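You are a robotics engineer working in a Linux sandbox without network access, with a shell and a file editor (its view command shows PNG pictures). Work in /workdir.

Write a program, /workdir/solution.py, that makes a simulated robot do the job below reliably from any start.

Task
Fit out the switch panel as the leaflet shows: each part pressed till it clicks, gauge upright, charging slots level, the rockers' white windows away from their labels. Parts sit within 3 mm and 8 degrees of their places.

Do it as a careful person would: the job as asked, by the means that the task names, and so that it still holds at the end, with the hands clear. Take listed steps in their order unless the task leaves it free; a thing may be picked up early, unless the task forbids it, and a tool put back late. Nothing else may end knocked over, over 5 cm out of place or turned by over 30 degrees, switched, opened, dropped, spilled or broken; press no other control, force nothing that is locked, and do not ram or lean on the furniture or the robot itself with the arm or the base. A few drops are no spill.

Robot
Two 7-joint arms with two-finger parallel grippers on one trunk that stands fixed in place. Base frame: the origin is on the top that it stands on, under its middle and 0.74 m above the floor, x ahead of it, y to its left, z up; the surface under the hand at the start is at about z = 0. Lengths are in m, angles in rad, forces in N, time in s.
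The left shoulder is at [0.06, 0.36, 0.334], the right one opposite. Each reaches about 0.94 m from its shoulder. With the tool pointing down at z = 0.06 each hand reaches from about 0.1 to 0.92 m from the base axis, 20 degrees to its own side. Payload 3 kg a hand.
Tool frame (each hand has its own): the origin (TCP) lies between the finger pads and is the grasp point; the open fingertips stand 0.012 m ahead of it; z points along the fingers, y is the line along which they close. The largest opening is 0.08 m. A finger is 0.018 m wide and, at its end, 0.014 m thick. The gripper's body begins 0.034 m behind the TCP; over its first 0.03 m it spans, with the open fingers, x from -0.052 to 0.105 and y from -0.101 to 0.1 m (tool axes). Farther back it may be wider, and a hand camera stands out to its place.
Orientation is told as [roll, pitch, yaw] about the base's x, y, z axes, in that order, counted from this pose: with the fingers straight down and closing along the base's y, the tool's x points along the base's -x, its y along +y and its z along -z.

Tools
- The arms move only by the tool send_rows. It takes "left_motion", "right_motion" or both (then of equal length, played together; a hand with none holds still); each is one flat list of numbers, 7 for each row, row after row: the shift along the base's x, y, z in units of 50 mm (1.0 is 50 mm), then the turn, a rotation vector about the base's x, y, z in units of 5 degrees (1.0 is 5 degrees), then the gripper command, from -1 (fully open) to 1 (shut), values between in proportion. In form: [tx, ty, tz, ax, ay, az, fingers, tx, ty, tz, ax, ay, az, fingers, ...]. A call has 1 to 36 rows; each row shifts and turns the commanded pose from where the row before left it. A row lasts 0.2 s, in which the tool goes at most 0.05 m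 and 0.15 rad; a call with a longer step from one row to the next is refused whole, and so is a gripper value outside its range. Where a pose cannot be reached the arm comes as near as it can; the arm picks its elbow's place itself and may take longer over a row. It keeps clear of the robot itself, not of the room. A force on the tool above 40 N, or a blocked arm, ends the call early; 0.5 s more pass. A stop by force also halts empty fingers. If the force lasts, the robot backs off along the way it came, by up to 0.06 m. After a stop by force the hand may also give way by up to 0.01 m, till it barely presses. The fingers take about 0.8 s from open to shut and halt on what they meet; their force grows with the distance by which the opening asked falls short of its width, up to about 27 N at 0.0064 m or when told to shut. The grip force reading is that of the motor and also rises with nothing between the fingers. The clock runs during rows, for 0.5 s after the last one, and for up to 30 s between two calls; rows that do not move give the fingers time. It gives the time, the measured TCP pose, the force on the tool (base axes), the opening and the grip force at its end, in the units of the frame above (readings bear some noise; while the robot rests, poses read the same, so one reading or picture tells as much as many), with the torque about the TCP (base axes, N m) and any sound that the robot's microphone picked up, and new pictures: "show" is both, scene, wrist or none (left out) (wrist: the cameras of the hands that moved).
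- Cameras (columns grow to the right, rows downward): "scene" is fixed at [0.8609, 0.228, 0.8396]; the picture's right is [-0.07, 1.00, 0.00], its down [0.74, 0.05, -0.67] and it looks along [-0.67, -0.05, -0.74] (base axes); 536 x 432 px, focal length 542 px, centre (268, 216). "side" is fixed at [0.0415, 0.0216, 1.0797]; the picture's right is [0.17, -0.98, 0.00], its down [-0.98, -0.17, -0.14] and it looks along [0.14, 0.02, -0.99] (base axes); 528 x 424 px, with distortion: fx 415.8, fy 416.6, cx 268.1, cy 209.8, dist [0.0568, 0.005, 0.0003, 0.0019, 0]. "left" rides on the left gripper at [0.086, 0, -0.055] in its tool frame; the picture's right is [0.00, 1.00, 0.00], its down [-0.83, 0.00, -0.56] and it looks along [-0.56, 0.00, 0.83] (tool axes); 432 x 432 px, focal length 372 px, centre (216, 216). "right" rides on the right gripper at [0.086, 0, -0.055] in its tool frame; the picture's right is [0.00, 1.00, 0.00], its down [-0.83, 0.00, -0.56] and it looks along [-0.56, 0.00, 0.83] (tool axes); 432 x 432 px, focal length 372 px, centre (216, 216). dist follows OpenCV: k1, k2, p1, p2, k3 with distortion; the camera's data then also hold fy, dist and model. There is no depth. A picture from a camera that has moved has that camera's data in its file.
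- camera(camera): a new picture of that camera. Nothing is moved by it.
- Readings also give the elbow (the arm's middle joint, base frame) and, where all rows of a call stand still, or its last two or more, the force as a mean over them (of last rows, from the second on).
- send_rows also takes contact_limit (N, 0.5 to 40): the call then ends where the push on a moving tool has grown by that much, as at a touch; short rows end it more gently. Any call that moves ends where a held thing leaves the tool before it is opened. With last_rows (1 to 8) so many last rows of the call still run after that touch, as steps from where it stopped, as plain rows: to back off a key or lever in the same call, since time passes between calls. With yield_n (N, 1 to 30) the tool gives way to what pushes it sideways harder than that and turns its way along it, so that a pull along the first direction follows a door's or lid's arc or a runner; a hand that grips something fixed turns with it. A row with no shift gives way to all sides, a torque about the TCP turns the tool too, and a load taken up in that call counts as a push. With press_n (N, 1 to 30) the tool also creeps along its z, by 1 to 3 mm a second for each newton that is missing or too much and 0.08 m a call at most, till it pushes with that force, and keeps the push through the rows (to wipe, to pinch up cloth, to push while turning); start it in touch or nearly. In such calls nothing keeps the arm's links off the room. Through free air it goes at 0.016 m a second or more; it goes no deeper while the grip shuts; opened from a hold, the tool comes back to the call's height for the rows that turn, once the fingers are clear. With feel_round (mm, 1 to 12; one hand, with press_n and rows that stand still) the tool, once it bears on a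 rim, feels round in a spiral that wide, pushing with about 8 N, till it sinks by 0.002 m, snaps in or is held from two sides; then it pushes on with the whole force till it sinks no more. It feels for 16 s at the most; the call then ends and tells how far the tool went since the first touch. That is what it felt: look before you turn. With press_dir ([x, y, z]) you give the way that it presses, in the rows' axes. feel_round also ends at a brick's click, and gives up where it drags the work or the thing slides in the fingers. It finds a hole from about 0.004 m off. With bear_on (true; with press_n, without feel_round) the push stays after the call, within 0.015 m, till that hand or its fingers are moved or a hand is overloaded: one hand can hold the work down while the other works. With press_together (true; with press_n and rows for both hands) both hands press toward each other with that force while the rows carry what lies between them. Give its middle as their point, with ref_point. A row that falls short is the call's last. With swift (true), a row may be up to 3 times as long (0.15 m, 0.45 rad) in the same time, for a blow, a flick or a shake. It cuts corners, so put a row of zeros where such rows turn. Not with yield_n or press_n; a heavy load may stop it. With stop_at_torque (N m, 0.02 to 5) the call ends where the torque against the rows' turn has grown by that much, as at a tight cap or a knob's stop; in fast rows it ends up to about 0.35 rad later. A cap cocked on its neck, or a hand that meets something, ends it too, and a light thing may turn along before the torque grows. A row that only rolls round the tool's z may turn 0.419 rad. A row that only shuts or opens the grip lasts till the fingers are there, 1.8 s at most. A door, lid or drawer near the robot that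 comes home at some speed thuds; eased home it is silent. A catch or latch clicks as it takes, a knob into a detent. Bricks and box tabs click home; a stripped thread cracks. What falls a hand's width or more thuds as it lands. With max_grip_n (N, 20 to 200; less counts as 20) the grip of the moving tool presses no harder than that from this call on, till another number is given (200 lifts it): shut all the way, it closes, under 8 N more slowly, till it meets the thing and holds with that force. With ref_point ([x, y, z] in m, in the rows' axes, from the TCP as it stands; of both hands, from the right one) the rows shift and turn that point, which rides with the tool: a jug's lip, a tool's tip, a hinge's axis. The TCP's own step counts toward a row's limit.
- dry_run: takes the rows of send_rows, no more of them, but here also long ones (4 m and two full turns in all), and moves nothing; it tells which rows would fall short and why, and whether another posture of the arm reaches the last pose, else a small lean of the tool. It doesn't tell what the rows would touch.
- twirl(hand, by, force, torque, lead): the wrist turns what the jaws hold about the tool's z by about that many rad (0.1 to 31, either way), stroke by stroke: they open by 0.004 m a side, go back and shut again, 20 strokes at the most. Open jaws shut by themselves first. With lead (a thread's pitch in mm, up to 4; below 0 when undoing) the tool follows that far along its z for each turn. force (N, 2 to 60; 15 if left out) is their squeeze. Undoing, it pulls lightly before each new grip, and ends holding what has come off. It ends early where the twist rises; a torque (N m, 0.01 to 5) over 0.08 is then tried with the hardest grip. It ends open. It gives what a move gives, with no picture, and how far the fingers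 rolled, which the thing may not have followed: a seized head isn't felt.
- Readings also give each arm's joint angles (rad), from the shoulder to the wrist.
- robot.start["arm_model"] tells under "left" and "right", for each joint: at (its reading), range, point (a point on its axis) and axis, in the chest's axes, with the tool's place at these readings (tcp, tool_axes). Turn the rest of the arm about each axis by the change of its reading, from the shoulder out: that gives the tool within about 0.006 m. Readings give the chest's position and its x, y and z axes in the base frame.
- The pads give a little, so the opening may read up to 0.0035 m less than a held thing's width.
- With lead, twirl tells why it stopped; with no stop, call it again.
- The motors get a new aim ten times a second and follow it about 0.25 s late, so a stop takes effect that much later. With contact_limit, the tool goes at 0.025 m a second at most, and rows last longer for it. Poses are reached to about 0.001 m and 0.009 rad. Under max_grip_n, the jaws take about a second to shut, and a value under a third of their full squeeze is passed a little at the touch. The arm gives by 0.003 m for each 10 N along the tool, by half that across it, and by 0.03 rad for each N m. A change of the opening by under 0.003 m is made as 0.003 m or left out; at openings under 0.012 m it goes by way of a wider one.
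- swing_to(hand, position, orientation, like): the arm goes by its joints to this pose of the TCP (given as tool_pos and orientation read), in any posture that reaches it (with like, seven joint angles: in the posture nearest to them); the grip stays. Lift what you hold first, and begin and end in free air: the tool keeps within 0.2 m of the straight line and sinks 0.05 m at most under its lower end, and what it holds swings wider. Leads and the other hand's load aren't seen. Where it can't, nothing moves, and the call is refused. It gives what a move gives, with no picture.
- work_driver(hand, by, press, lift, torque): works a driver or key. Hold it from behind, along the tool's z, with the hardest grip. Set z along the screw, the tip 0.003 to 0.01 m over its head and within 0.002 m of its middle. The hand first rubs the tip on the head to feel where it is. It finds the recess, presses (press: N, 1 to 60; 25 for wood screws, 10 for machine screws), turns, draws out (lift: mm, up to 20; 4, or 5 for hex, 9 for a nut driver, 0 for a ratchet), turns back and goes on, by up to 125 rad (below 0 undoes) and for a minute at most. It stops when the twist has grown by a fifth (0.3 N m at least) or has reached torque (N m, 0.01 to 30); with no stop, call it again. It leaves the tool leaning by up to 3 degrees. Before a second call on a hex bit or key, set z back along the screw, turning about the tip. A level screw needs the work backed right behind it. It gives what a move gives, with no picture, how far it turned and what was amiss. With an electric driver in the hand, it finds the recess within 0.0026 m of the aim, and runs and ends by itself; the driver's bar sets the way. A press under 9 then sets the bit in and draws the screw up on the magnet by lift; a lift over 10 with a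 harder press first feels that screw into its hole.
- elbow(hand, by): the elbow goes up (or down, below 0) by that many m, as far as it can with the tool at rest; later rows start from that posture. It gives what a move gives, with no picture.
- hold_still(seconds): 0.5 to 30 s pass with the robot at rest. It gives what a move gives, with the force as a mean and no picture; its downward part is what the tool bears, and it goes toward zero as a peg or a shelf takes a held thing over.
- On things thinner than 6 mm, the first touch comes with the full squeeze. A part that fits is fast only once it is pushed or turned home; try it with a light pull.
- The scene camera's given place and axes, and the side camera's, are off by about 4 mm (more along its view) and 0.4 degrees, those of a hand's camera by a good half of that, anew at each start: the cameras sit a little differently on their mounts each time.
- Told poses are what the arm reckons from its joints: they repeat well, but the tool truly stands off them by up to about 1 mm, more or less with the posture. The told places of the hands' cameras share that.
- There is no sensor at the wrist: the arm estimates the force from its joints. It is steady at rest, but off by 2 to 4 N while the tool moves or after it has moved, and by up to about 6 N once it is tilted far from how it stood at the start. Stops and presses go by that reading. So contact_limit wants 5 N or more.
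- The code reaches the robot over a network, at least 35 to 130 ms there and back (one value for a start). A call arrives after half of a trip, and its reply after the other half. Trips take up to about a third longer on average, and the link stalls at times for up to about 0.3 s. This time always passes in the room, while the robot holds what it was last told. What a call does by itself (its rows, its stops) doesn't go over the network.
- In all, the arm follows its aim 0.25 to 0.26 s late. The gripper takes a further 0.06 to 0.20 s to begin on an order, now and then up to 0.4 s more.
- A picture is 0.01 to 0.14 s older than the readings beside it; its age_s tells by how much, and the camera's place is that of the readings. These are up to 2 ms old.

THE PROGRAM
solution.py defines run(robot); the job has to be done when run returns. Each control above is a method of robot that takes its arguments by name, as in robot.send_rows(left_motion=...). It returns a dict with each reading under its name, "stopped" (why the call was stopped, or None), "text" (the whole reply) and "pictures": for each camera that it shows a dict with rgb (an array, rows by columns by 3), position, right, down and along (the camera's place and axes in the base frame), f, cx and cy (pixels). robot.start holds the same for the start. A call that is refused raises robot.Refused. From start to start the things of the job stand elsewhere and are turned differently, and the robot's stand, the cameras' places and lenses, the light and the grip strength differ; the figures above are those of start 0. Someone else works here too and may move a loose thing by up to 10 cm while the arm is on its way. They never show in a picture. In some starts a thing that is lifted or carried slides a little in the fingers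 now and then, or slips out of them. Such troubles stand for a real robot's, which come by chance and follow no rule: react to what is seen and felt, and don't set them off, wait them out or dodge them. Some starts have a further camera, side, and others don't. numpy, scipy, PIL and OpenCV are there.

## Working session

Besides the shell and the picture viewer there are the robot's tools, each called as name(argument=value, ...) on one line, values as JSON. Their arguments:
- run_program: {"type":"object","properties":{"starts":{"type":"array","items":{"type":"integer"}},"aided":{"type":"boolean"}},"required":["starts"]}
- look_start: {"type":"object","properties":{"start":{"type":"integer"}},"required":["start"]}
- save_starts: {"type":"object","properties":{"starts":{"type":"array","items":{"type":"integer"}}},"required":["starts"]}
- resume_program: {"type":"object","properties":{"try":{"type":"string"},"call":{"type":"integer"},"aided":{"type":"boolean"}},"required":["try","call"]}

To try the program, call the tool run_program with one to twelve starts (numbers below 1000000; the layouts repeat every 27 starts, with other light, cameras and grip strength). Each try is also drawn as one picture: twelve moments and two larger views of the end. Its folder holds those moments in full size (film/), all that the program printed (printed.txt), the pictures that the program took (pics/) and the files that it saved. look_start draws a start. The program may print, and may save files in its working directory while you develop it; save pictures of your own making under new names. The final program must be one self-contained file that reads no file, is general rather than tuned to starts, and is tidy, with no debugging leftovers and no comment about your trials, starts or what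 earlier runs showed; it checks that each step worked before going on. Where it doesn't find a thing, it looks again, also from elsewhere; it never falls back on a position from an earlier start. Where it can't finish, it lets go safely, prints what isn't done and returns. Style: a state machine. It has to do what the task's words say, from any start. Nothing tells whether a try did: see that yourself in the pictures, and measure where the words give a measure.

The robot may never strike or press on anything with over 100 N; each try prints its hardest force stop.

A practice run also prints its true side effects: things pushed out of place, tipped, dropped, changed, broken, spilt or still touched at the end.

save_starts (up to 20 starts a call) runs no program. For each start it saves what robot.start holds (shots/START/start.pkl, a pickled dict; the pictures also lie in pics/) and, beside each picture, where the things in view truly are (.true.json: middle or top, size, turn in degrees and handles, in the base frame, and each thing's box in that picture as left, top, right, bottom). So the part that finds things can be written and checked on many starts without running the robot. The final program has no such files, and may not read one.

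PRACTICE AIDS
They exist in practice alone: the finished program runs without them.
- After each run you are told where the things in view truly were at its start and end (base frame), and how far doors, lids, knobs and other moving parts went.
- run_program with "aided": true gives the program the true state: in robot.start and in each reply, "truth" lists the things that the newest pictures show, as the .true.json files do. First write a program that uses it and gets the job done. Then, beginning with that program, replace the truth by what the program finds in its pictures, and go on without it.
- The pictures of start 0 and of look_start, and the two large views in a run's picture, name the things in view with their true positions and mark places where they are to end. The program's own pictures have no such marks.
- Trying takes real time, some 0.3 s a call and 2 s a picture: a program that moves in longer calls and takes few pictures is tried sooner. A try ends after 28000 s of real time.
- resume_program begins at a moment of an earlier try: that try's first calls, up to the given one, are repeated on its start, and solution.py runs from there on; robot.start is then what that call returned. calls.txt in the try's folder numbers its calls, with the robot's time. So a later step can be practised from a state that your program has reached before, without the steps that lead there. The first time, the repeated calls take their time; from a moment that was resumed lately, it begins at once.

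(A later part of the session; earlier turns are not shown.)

run_program(starts=[412,413,414,415,416,417], aided=false)

```text
start 412: the program ran to its end; ended at 1280 s after 795 calls; force stops 1, the hardest at 40 N; side effects: none; picture: runs/062_start412/film.png
truly, at the start (base frame, m): switch panel middle [0.229, -0.037, 0.026], turned 10.0 degrees; battery gauge middle [0.132, -0.208, 0.02], turned -127.0 degrees; charging outlet middle [0.422, -0.18, 0.021], turned -59.0 degrees; power outlet middle [0.363, -0.191, 0.015], turned 90.0 degrees; dimmer unit middle [0.413, -0.064, 0.016], turned 124.0 degrees; dimmer knob middle [0.423, -0.248, 0.01], turned -140.0 degrees; yellow rocker switch middle [0.252, 0.159, 0.012], turned 114.0 degrees; blue rocker switch middle [0.149, 0.227, 0.012], turned 161.0 degrees; green rocker switch middle [0.426, 0.268, 0.012], turned 55.0 degrees; red rocker switch middle [0.29, 0.269, 0.012], turned -147.0 degrees; leaflet middle [0.588, 0.015, 0.133], turned -93.0 degrees; red hose tail middle [0.381, 0.49, 0.031], turned -90.0 degrees; strainer bowl middle [0.3, 0.405, 0.028], turned -90.0 degrees; yellow hose tail middle [0.327, 0.49, 0.031], turned -90.0 degrees; rack back board middle [0.39, -0.445, 0.049], turned -90.0 degrees
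truly, at the end (base frame, m): switch panel middle [0.228, -0.037, 0.026], turned 10.0 degrees; battery gauge middle [0.137, -0.017, 0.043], turned 11.0 degrees; charging outlet middle [0.206, -0.004, 0.042], turned 10.0 degrees; power outlet middle [0.261, 0.006, 0.042], turned 132.0 degrees; dimmer unit middle [0.316, 0.016, 0.051], turned 10.0 degrees; dimmer knob middle [0.316, 0.016, 0.07], turned -137.0 degrees; yellow rocker switch middle [0.15, -0.08, 0.046], turned 10.0 degrees; blue rocker switch middle [0.205, -0.07, 0.046], turned 10.0 degrees; green rocker switch middle [0.26, -0.06, 0.046], turned 10.0 degrees; red rocker switch middle [0.315, -0.049, 0.046], turned 10.0 degrees
Setback: the gauge has to be picked another way.
The gauge has clicked, 0.3 mm and 0.5 degrees from its place.
The charging outlet has clicked, 1.3 mm and 0.6 degrees from its place.
The power outlet has clicked, 1.2 mm and 0.6 degrees from its place.
The dimmer has clicked, 1.1 mm and 0.5 degrees from its place.
Setback: the knob is not where it was.
The knob has clicked, 0.9 mm and 0.0 degrees from its place.
The red rocker has clicked, 0.7 mm and 1.0 degrees from its place.
The green rocker has clicked, 0.6 mm and 1.1 degrees from its place.
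The blue rocker has clicked, 0.5 mm and 0.7 degrees from its place.
The yellow rocker has clicked, 0.5 mm and 1.1 degrees from its place.
All parts are fitted and have clicked.

start 413: the program ran to its end; ended at 1323 s after 793 calls; force stops 0; side effects: none; picture: runs/062_start413/film.png
truly, at the start (base frame, m): switch panel middle [0.277, 0.127, 0.026], turned -177.0 degrees; battery gauge middle [0.368, -0.089, 0.02], turned 114.0 degrees; charging outlet middle [0.185, -0.126, 0.021], turned -161.0 degrees; power outlet middle [0.36, -0.167, 0.015], turned 120.0 degrees; dimmer unit middle [0.097, 0.059, 0.016], turned -81.0 degrees; dimmer knob middle [0.38, 0.007, 0.01], turned -71.0 degrees; yellow rocker switch middle [0.265, 0.259, 0.012], turned 173.0 degrees; blue rocker switch middle [0.411, 0.352, 0.012], turned -147.0 degrees; green rocker switch middle [0.372, 0.276, 0.012], turned -96.0 degrees; red rocker switch middle [0.235, 0.378, 0.012], turned 26.0 degrees; leaflet middle [0.573, 0.049, 0.133], turned -87.0 degrees; red hose tail middle [0.381, 0.54, 0.031], turned -90.0 degrees; yellow hose tail middle [0.327, 0.54, 0.031], turned -90.0 degrees; strainer bowl middle [0.3, 0.455, 0.028], turned -90.0 degrees; hose tail holder middle [0.3, 0.54, 0.01], turned -90.0 degrees; strainer screen middle [0.22, 0.455, 0.026], turned -90.0 degrees
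truly, at the end (base frame, m): switch panel middle [0.277, 0.127, 0.026], turned -178.0 degrees; battery gauge middle [0.365, 0.094, 0.043], turned -178.0 degrees; charging outlet middle [0.294, 0.091, 0.042], turned 3.0 degrees; power outlet middle [0.239, 0.089, 0.042], turned 4.0 degrees; dimmer unit middle [0.183, 0.087, 0.051], turned -178.0 degrees; dimmer knob middle [0.183, 0.087, 0.07], turned 109.0 degrees; yellow rocker switch middle [0.36, 0.158, 0.046], turned -178.0 degrees; blue rocker switch middle [0.304, 0.156, 0.046], turned -178.0 degrees; green rocker switch middle [0.248, 0.154, 0.046], turned -178.0 degrees; red rocker switch middle [0.192, 0.151, 0.046], turned -178.0 degrees
truly, parts that move: multimeter dial turns from 0 (shut) to 120 (open) degrees: 0 at the start, 0 to 0 on the way, 0 at the end
The gauge has clicked, 0.1 mm and 0.4 degrees from its place.
The charging outlet has clicked, 2.0 mm and 0.4 degrees from its place.
The power outlet has clicked, 1.4 mm and 0.6 degrees from its place.
The dimmer has clicked, 1.0 mm and 0.5 degrees from its place.
The knob has clicked, 0.4 mm and 0.3 degrees from its place.
Setback: the right arm cannot follow the planned way.
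Setback: the left fingers found 0 mm, not the red rocker.
Setback: the red rocker is not where it was.
The red rocker has clicked, 0.5 mm and 0.8 degrees from its place.
Setback: the green rocker cannot be seated as it is held.
The green rocker has clicked, 0.6 mm and 0.5 degrees from its place.
The blue rocker has clicked, 0.5 mm and 0.6 degrees from its place.
The yellow rocker has clicked, 0.8 mm and 1.3 degrees from its place.
All parts are fitted and have clicked.

start 414: the program ran to its end; ended at 1062 s after 687 calls; force stops 0; side effects: none; picture: runs/062_start414/film.png
truly, at the start (base frame, m): switch panel middle [0.27, -0.015, 0.026], turned -90.0 degrees; battery gauge middle [0.31, -0.21, 0.02], turned 10.0 degrees; charging outlet middle [0.449, -0.346, 0.021], turned -97.0 degrees; power outlet middle [0.113, -0.044, 0.015], turned 138.0 degrees; dimmer unit middle [0.45, -0.21, 0.016], turned 168.0 degrees; dimmer knob middle [0.383, -0.172, 0.01], turned 7.0 degrees; yellow rocker switch middle [0.104, 0.117, 0.012], turned 48.0 degrees; blue rocker switch middle [0.263, 0.217, 0.012], turned 169.0 degrees; green rocker switch middle [0.399, 0.079, 0.012], turned -128.0 degrees; red rocker switch middle [0.148, 0.195, 0.012], turned 106.0 degrees; leaflet middle [0.579, 0.08, 0.133], turned -85.0 degrees; rack upright middle [0.267, -0.378, 0.058], turned -90.0 degrees; rack back board middle [0.39, -0.495, 0.049], turned -90.0 degrees; rack upright middle [0.267, -0.43, 0.058], turned -90.0 degrees; back board holder middle [0.39, -0.495, 0.012], turned -90.0 degrees; rack upright middle [0.267, -0.482, 0.058], turned -90.0 degrees
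truly, at the end (base frame, m): switch panel middle [0.271, -0.013, 0.026], turned -90.0 degrees; battery gauge middle [0.307, 0.073, 0.043], turned -90.0 degrees; charging outlet middle [0.307, 0.002, 0.042], turned 90.0 degrees; power outlet middle [0.306, -0.053, 0.042], turned -90.0 degrees; dimmer unit middle [0.306, -0.109, 0.051], turned -90.0 degrees; dimmer knob middle [0.306, -0.109, 0.07], turned -83.0 degrees; yellow rocker switch middle [0.243, 0.071, 0.046], turned -90.0 degrees; blue rocker switch middle [0.243, 0.015, 0.046], turned -90.0 degrees; green rocker switch middle [0.242, -0.041, 0.046], turned -90.0 degrees; red rocker switch middle [0.242, -0.097, 0.046], turned -90.0 degrees
The gauge has clicked, 0.3 mm and 0.1 degrees from its place.
The charging outlet has clicked, 0.4 mm and 0.5 degrees from its place.
The power outlet has clicked, 1.1 mm and 0.2 degrees from its place.
The dimmer has clicked, 0.9 mm and 0.7 degrees from its place.
The knob has clicked, 0.5 mm and 0.3 degrees from its place.
The red rocker has clicked, 0.7 mm and 1.0 degrees from its place.
The green rocker has clicked, 0.7 mm and 1.6 degrees from its place.
The blue rocker has clicked, 0.1 mm and 1.0 degrees from its place.
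The yellow rocker has clicked, 0.7 mm and 2.0 degrees from its place.
All parts are fitted and have clicked.

start 415: the program ran to its end; ended at 1174 s after 743 calls; force stops 0; side effects: none; picture: runs/062_start415/film.png
truly, at the start (base frame, m): switch panel middle [0.287, -0.167, 0.026], turned -80.0 degrees; battery gauge middle [0.231, -0.399, 0.02], turned -92.0 degrees; charging outlet middle [0.445, -0.247, 0.021], turned -105.0 degrees; power outlet middle [0.311, -0.364, 0.015], turned 58.0 degrees; dimmer unit middle [0.401, -0.354, 0.016], turned -102.0 degrees; dimmer knob middle [0.437, -0.421, 0.01], turned -155.0 degrees; yellow rocker switch middle [0.142, 0.209, 0.012], turned -11.0 degrees; blue rocker switch middle [0.322, 0.029, 0.012], turned -26.0 degrees; green rocker switch middle [0.07, -0.106, 0.012], turned 86.0 degrees; red rocker switch middle [0.197, 0.022, 0.012], turned 17.0 degrees; leaflet middle [0.599, -0.115, 0.133], turned -90.0 degrees; heat gun plug middle [0.792, -0.07, 0.245], turned 90.0 degrees; heat gun cord middle [0.815, 0.154, 0.165]; rack upright middle [0.267, -0.478, 0.058], turned -90.0 degrees; rack upright middle [0.267, -0.53, 0.058], turned -90.0 degrees; rack back board middle [0.39, -0.595, 0.049], turned -90.0 degrees
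truly, at the end (base frame, m): switch panel middle [0.287, -0.167, 0.026], turned -80.0 degrees; battery gauge middle [0.308, -0.076, 0.043], turned -80.0 degrees; charging outlet middle [0.32, -0.146, 0.042], turned 101.0 degrees; power outlet middle [0.33, -0.2, 0.042], turned 129.0 degrees; dimmer unit middle [0.339, -0.256, 0.051], turned 100.0 degrees; dimmer knob middle [0.339, -0.256, 0.07], turned -144.0 degrees; yellow rocker switch middle [0.245, -0.089, 0.046], turned -80.0 degrees; blue rocker switch middle [0.255, -0.144, 0.046], turned -80.0 degrees; green rocker switch middle [0.264, -0.2, 0.046], turned -80.0 degrees; red rocker switch middle [0.274, -0.255, 0.046], turned -80.0 degrees
truly, parts that move: label printer cover turns from 0 (shut) to 110 (open) degrees: -0 at the start, -0 to -0 on the way, -0 at the end
The gauge has clicked, 0.2 mm and 0.4 degrees from its place.
The charging outlet has clicked, 0.8 mm and 0.9 degrees from its place.
The power outlet has clicked, 0.9 mm and 0.3 degrees from its place.
The dimmer has clicked, 0.3 mm and 0.6 degrees from its place.
The knob has clicked, 0.2 mm and 0.3 degrees from its place.
Setback: the red rocker has to be picked another way.
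The red rocker has clicked, 0.5 mm and 0.8 degrees from its place.
The green rocker has clicked, 0.3 mm and 0.4 degrees from its place.
The blue rocker has clicked, 0.7 mm and 0.2 degrees from its place.
The yellow rocker has clicked, 0.2 mm and 1.1 degrees from its place.
All parts are fitted and have clicked.

start 416: the program ran to its end; ended at 1229 s after 799 calls; force stops 0; side effects: none; picture: runs/062_start416/film.png
truly, at the start (base frame, m): switch panel middle [0.213, 0.045, 0.026], turned 177.0 degrees; battery gauge middle [0.233, -0.136, 0.02], turned 2.0 degrees; charging outlet middle [0.27, -0.208, 0.021], turned -66.0 degrees; power outlet middle [0.364, -0.192, 0.015], turned -79.0 degrees; dimmer unit middle [0.35, -0.12, 0.016], turned 31.0 degrees; dimmer knob middle [0.099, -0.079, 0.01], turned -44.0 degrees; yellow rocker switch middle [0.309, 0.224, 0.012], turned -135.0 degrees; blue rocker switch middle [0.396, -0.007, 0.012], turned -149.0 degrees; green rocker switch middle [0.177, 0.221, 0.012], turned -83.0 degrees; red rocker switch middle [0.254, 0.339, 0.012], turned 85.0 degrees; leaflet middle [0.549, 0.035, 0.133], turned -90.0 degrees; bench rag middle [0.85, -0.207, 0.162], its own corners [[0.95, -0.238, 0.161], [0.95, -0.237, 0.163], [0.753, -0.236, 0.163], [0.751, -0.236, 0.161]], 66% lying open; heat gun middle [0.842, -0.007, 0.193], turned 82.0 degrees; red hose tail middle [0.331, 0.49, 0.031], turned -90.0 degrees; strainer bowl middle [0.25, 0.405, 0.028], turned -90.0 degrees; yellow hose tail middle [0.277, 0.49, 0.031], turned -90.0 degrees
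truly, at the end (base frame, m): switch panel middle [0.216, 0.045, 0.026], turned 177.0 degrees; battery gauge middle [0.299, 0.004, 0.043], turned 177.0 degrees; charging outlet middle [0.229, 0.008, 0.042], turned -3.0 degrees; power outlet middle [0.174, 0.011, 0.042], turned 175.0 degrees; dimmer unit middle [0.118, 0.015, 0.051], turned 177.0 degrees; dimmer knob middle [0.118, 0.015, 0.07], turned -21.0 degrees; yellow rocker switch middle [0.301, 0.068, 0.046], turned 177.0 degrees; blue rocker switch middle [0.245, 0.071, 0.046], turned 177.0 degrees; green rocker switch middle [0.189, 0.075, 0.046], turned 176.0 degrees; red rocker switch middle [0.133, 0.078, 0.046], turned 177.0 degrees
The gauge has clicked, 0.3 mm and 0.5 degrees from its place.
The charging outlet has clicked, 2.1 mm and 0.3 degrees from its place.
The power outlet has clicked, 1.6 mm and 0.2 degrees from its place.
The dimmer has clicked, 0.9 mm and 0.5 degrees from its place.
Setback: the knob is not where it was.
The knob has clicked, 0.3 mm and 0.6 degrees from its place.
Setback: the right fingers found 25 mm, not the red rocker.
The red rocker has clicked, 0.4 mm and 0.8 degrees from its place.
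The green rocker has clicked, 0.5 mm and 1.0 degrees from its place.
The blue rocker has clicked, 0.9 mm and 1.0 degrees from its place.
The yellow rocker has clicked, 0.8 mm and 1.0 degrees from its place.
All parts are fitted and have clicked.

start 417: the program ran to its end; ended at 1147 s after 741 calls; force stops 0; side effects: none; picture: runs/062_start417/film.png
truly, at the start (base frame, m): switch panel middle [0.261, -0.035, 0.026], turned 87.0 degrees; battery gauge middle [0.18, -0.271, 0.02], turned 114.0 degrees; charging outlet middle [0.461, -0.35, 0.021], turned 66.0 degrees; power outlet middle [0.056, -0.118, 0.015], turned -36.0 degrees; dimmer unit middle [0.414, 0.049, 0.016], turned 140.0 degrees; dimmer knob middle [0.115, -0.077, 0.01], turned -79.0 degrees; yellow rocker switch middle [0.131, 0.154, 0.012], turned -138.0 degrees; blue rocker switch middle [0.426, 0.121, 0.012], turned -136.0 degrees; green rocker switch middle [0.255, 0.246, 0.012], turned -68.0 degrees; red rocker switch middle [0.395, -0.035, 0.012], turned -158.0 degrees; multimeter middle [0.93, 0.19, 0.177], turned 90.0 degrees; heat gun middle [0.892, -0.057, 0.193], turned 82.0 degrees; leaflet middle [0.584, 0.025, 0.133], turned -88.0 degrees; multimeter dial middle [0.955, 0.19, 0.205], turned to 0.0 degrees (shut 0.0, open 120.0); label printer middle [0.93, 0.453, 0.18], turned 90.0 degrees
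truly, at the end (base frame, m): switch panel middle [0.262, -0.038, 0.026], turned 87.0 degrees; battery gauge middle [0.222, -0.122, 0.043], turned 87.0 degrees; charging outlet middle [0.225, -0.051, 0.042], turned -93.0 degrees; power outlet middle [0.228, 0.004, 0.042], turned 72.0 degrees; dimmer unit middle [0.23, 0.06, 0.051], turned 87.0 degrees; dimmer knob middle [0.23, 0.06, 0.07], turned 153.0 degrees; yellow rocker switch middle [0.286, -0.123, 0.046], turned 87.0 degrees; blue rocker switch middle [0.288, -0.067, 0.046], turned 87.0 degrees; green rocker switch middle [0.291, -0.011, 0.046], turned 87.0 degrees; red rocker switch middle [0.294, 0.045, 0.046], turned 87.0 degrees
truly, parts that move: multimeter dial turns from 0 (shut) to 120 (open) degrees: 0 at the start, 0 to 0 on the way, 0 at the end; crimper pump lever turns from 0 (shut) to 40 (open) degrees: -0 at the start, -0 to -0 on the way, -0 at the end
Setback: the left arm cannot follow the planned way.
Setback: the left arm cannot follow the planned way.
Setback: the left arm cannot follow the planned way.
Setback: the left arm cannot follow the planned way.
The gauge has clicked, 0.2 mm and 0.3 degrees from its place.
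The charging outlet has clicked, 1.9 mm and 0.6 degrees from its place.
The power outlet has clicked, 1.0 mm and 0.3 degrees from its place.
The dimmer has clicked, 0.6 mm and 0.2 degrees from its place.
The knob has clicked, 0.8 mm and 0.6 degrees from its place.
The red rocker has clicked, 0.6 mm and 0.3 degrees from its place.
The green rocker has clicked, 0.2 mm and 0.6 degrees from its place.
The blue rocker has clicked, 0.4 mm and 0.3 degrees from its place.
The yellow rocker has clicked, 0.5 mm and 1.5 degrees from its place.
All parts are fitted and have clicked.
```

```bash
cd /workdir && md5sum solution.py && wc -l solution.py && python -m py_compile solution.py && echo compiled; grep -nE "open\(|truth|pickle|imwrite|\.save\(|np\.load" solution.py | head -20; ls runs | tail -14; for d in $(ls -d runs/*start4{0[6-9],1[0-7]} 2>/dev/null); do echo "== $d"; tail -n 4 $d/printed.txt; done
```

```text
1566eb9147c781ce611cf8a6ff2c70c7  solution.py
2313 solution.py
compiled
059_start49
060_start49
061_start406
061_start407
061_start408
061_start409
061_start410
061_start411
062_start412
062_start413
062_start414
062_start415
062_start416
062_start417
== runs/061_start406
The green rocker has clicked, 1.0 mm and 0.5 degrees from its place.
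The blue rocker has clicked, 0.6 mm and 2.0 degrees from its place.
The yellow rocker has clicked, 0.7 mm and 0.3 degrees from its place.
All parts are fitted and have clicked.
== runs/061_start407
The blue rocker has clicked, 0.6 mm and 1.5 degrees from its place.
Setback: the yellow rocker does not click.
The yellow rocker has clicked, 0.5 mm and 0.4 degrees from its place.
All parts are fitted and have clicked.
== runs/061_start408
Setback: the left arm cannot follow the planned way.
The blue rocker has clicked, 0.5 mm and 0.6 degrees from its place.
The yellow rocker has clicked, 0.4 mm and 1.3 degrees from its place.
All parts are fitted and have clicked.
== runs/061_start409
Setback: the blue rocker slipped out of the right hand.
The blue rocker has clicked, 0.6 mm and 1.0 degrees from its place.
The yellow rocker has clicked, 0.2 mm and 0.9 degrees from its place.
All parts are fitted and have clicked.
== runs/061_start410
The green rocker has clicked, 1.0 mm and 0.7 degrees from its place.
The blue rocker has clicked, 0.7 mm and 0.5 degrees from its place.
The yellow rocker has clicked, 1.0 mm and 0.3 degrees from its place.
All parts are fitted and have clicked.
== runs/061_start411
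Setback: the blue rocker slipped out of the left hand.
The blue rocker has clicked, 0.5 mm and 1.2 degrees from its place.
The yellow rocker has clicked, 0.1 mm and 1.6 degrees from its place.
All parts are fitted and have clicked.
== runs/062_start412
The green rocker has clicked, 0.6 mm and 1.1 degrees from its place.
The blue rocker has clicked, 0.5 mm and 0.7 degrees from its place.
The yellow rocker has clicked, 0.5 mm and 1.1 degrees from its place.
All parts are fitted and have clicked.
== runs/062_start413
The green rocker has clicked, 0.6 mm and 0.5 degrees from its place.
The blue rocker has clicked, 0.5 mm and 0.6 degrees from its place.
The yellow rocker has clicked, 0.8 mm and 1.3 degrees from its place.
All parts are fitted and have clicked.
== runs/062_start414
The green rocker has clicked, 0.7 mm and 1.6 degrees from its place.
The blue rocker has clicked, 0.1 mm and 1.0 degrees from its place.
The yellow rocker has clicked, 0.7 mm and 2.0 degrees from its place.
All parts are fitted and have clicked.
== runs/062_start415
The green rocker has clicked, 0.3 mm and 0.4 degrees from its place.
The blue rocker has clicked, 0.7 mm and 0.2 degrees from its place.
The yellow rocker has clicked, 0.2 mm and 1.1 degrees from its place.
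All parts are fitted and have clicked.
== runs/062_start416
The green rocker has clicked, 0.5 mm and 1.0 degrees from its place.
The blue rocker has clicked, 0.9 mm and 1.0 degrees from its place.
The yellow rocker has clicked, 0.8 mm and 1.0 degrees from its place.
All parts are fitted and have clicked.
== runs/062_start417
The green rocker has clicked, 0.2 mm and 0.6 degrees from its place.
The blue rocker has clicked, 0.4 mm and 0.3 degrees from its place.
The yellow rocker has clicked, 0.5 mm and 1.5 degrees from its place.
All parts are fitted and have clicked.
```

View /workdir/runs/062_start417/film.png

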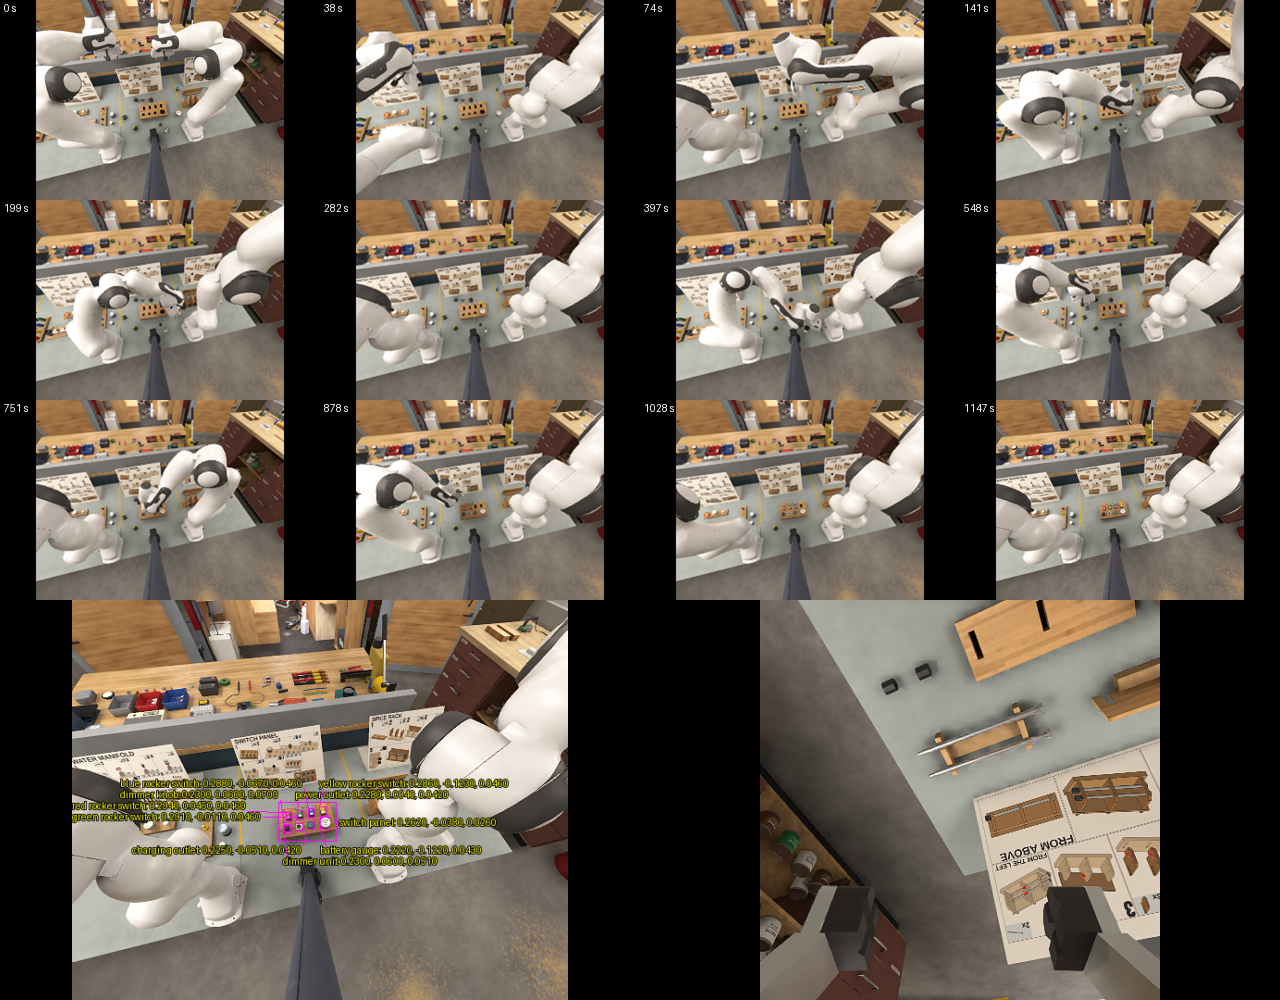

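```bash
cd /workdir; TZ=UTC stat -c '%y %n' solution.py runs/061_start406/printed.txt runs/062_start417/printed.txt | cut -c1-19,36-; echo; for d in $(ls -d runs/*); do [ -f $d/printed.txt ] && TZ=UTC stat -c '%y %n' $d/printed.txt | cut -c1-19,36-; done | tail -45
```

```text
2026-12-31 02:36:23 solution.py
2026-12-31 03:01:23 runs/061_start406/printed.txt
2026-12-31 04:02:10 runs/062_start417/printed.txt

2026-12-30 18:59:29 runs/044_start205/printed.txt
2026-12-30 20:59:47 runs/045_start203/printed.txt
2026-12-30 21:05:24 runs/045_start300/printed.txt
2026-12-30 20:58:59 runs/045_start301/printed.txt
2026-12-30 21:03:32 runs/045_start302/printed.txt
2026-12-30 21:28:23 runs/045_start303/printed.txt
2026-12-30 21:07:00 runs/045_start38/printed.txt
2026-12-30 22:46:46 runs/047_start202/printed.txt
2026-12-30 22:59:23 runs/048_start202/printed.txt
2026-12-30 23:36:18 runs/050_start200/printed.txt
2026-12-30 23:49:52 runs/050_start202/printed.txt
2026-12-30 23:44:29 runs/050_start203/printed.txt
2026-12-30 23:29:43 runs/050_start204/printed.txt
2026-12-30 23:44:23 runs/050_start300/printed.txt
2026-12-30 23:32:38 runs/050_start301/printed.txt
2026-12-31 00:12:44 runs/051_start200/printed.txt
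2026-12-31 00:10:42 runs/051_start204/printed.txt
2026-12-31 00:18:14 runs/051_start300/printed.txt
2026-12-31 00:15:08 runs/051_start301/printed.txt
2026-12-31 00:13:04 runs/051_start303/printed.txt
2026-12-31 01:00:46 runs/052_start400/printed.txt
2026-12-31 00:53:39 runs/052_start401/printed.txt
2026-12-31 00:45:56 runs/052_start402/printed.txt
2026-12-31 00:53:59 runs/052_start403/printed.txt
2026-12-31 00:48:57 runs/052_start404/printed.txt
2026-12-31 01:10:49 runs/052_start405/printed.txt
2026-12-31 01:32:51 runs/053_start49/printed.txt
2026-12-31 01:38:25 runs/054_start49/printed.txt
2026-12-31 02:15:41 runs/056_start400/printed.txt
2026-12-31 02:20:04 runs/057_start49/printed.txt
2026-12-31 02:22:53 runs/058_start49/printed.txt
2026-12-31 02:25:25 runs/059_start49/printed.txt
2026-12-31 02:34:18 runs/060_start49/printed.txt
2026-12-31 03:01:23 runs/061_start406/printed.txt
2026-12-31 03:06:44 runs/061_start407/printed.txt
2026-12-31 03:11:18 runs/061_start408/printed.txt
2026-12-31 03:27:04 runs/061_start409/printed.txt
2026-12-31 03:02:16 runs/061_start410/printed.txt
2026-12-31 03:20:30 runs/061_start411/printed.txt
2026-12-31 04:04:22 runs/062_start412/printed.txt
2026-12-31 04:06:04 runs/062_start413/printed.txt
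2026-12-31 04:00:26 runs/062_start414/printed.txt
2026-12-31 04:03:28 runs/062_start415/printed.txt
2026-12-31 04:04:04 runs/062_start416/printed.txt
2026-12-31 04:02:10 runs/062_start417/printed.txt
```

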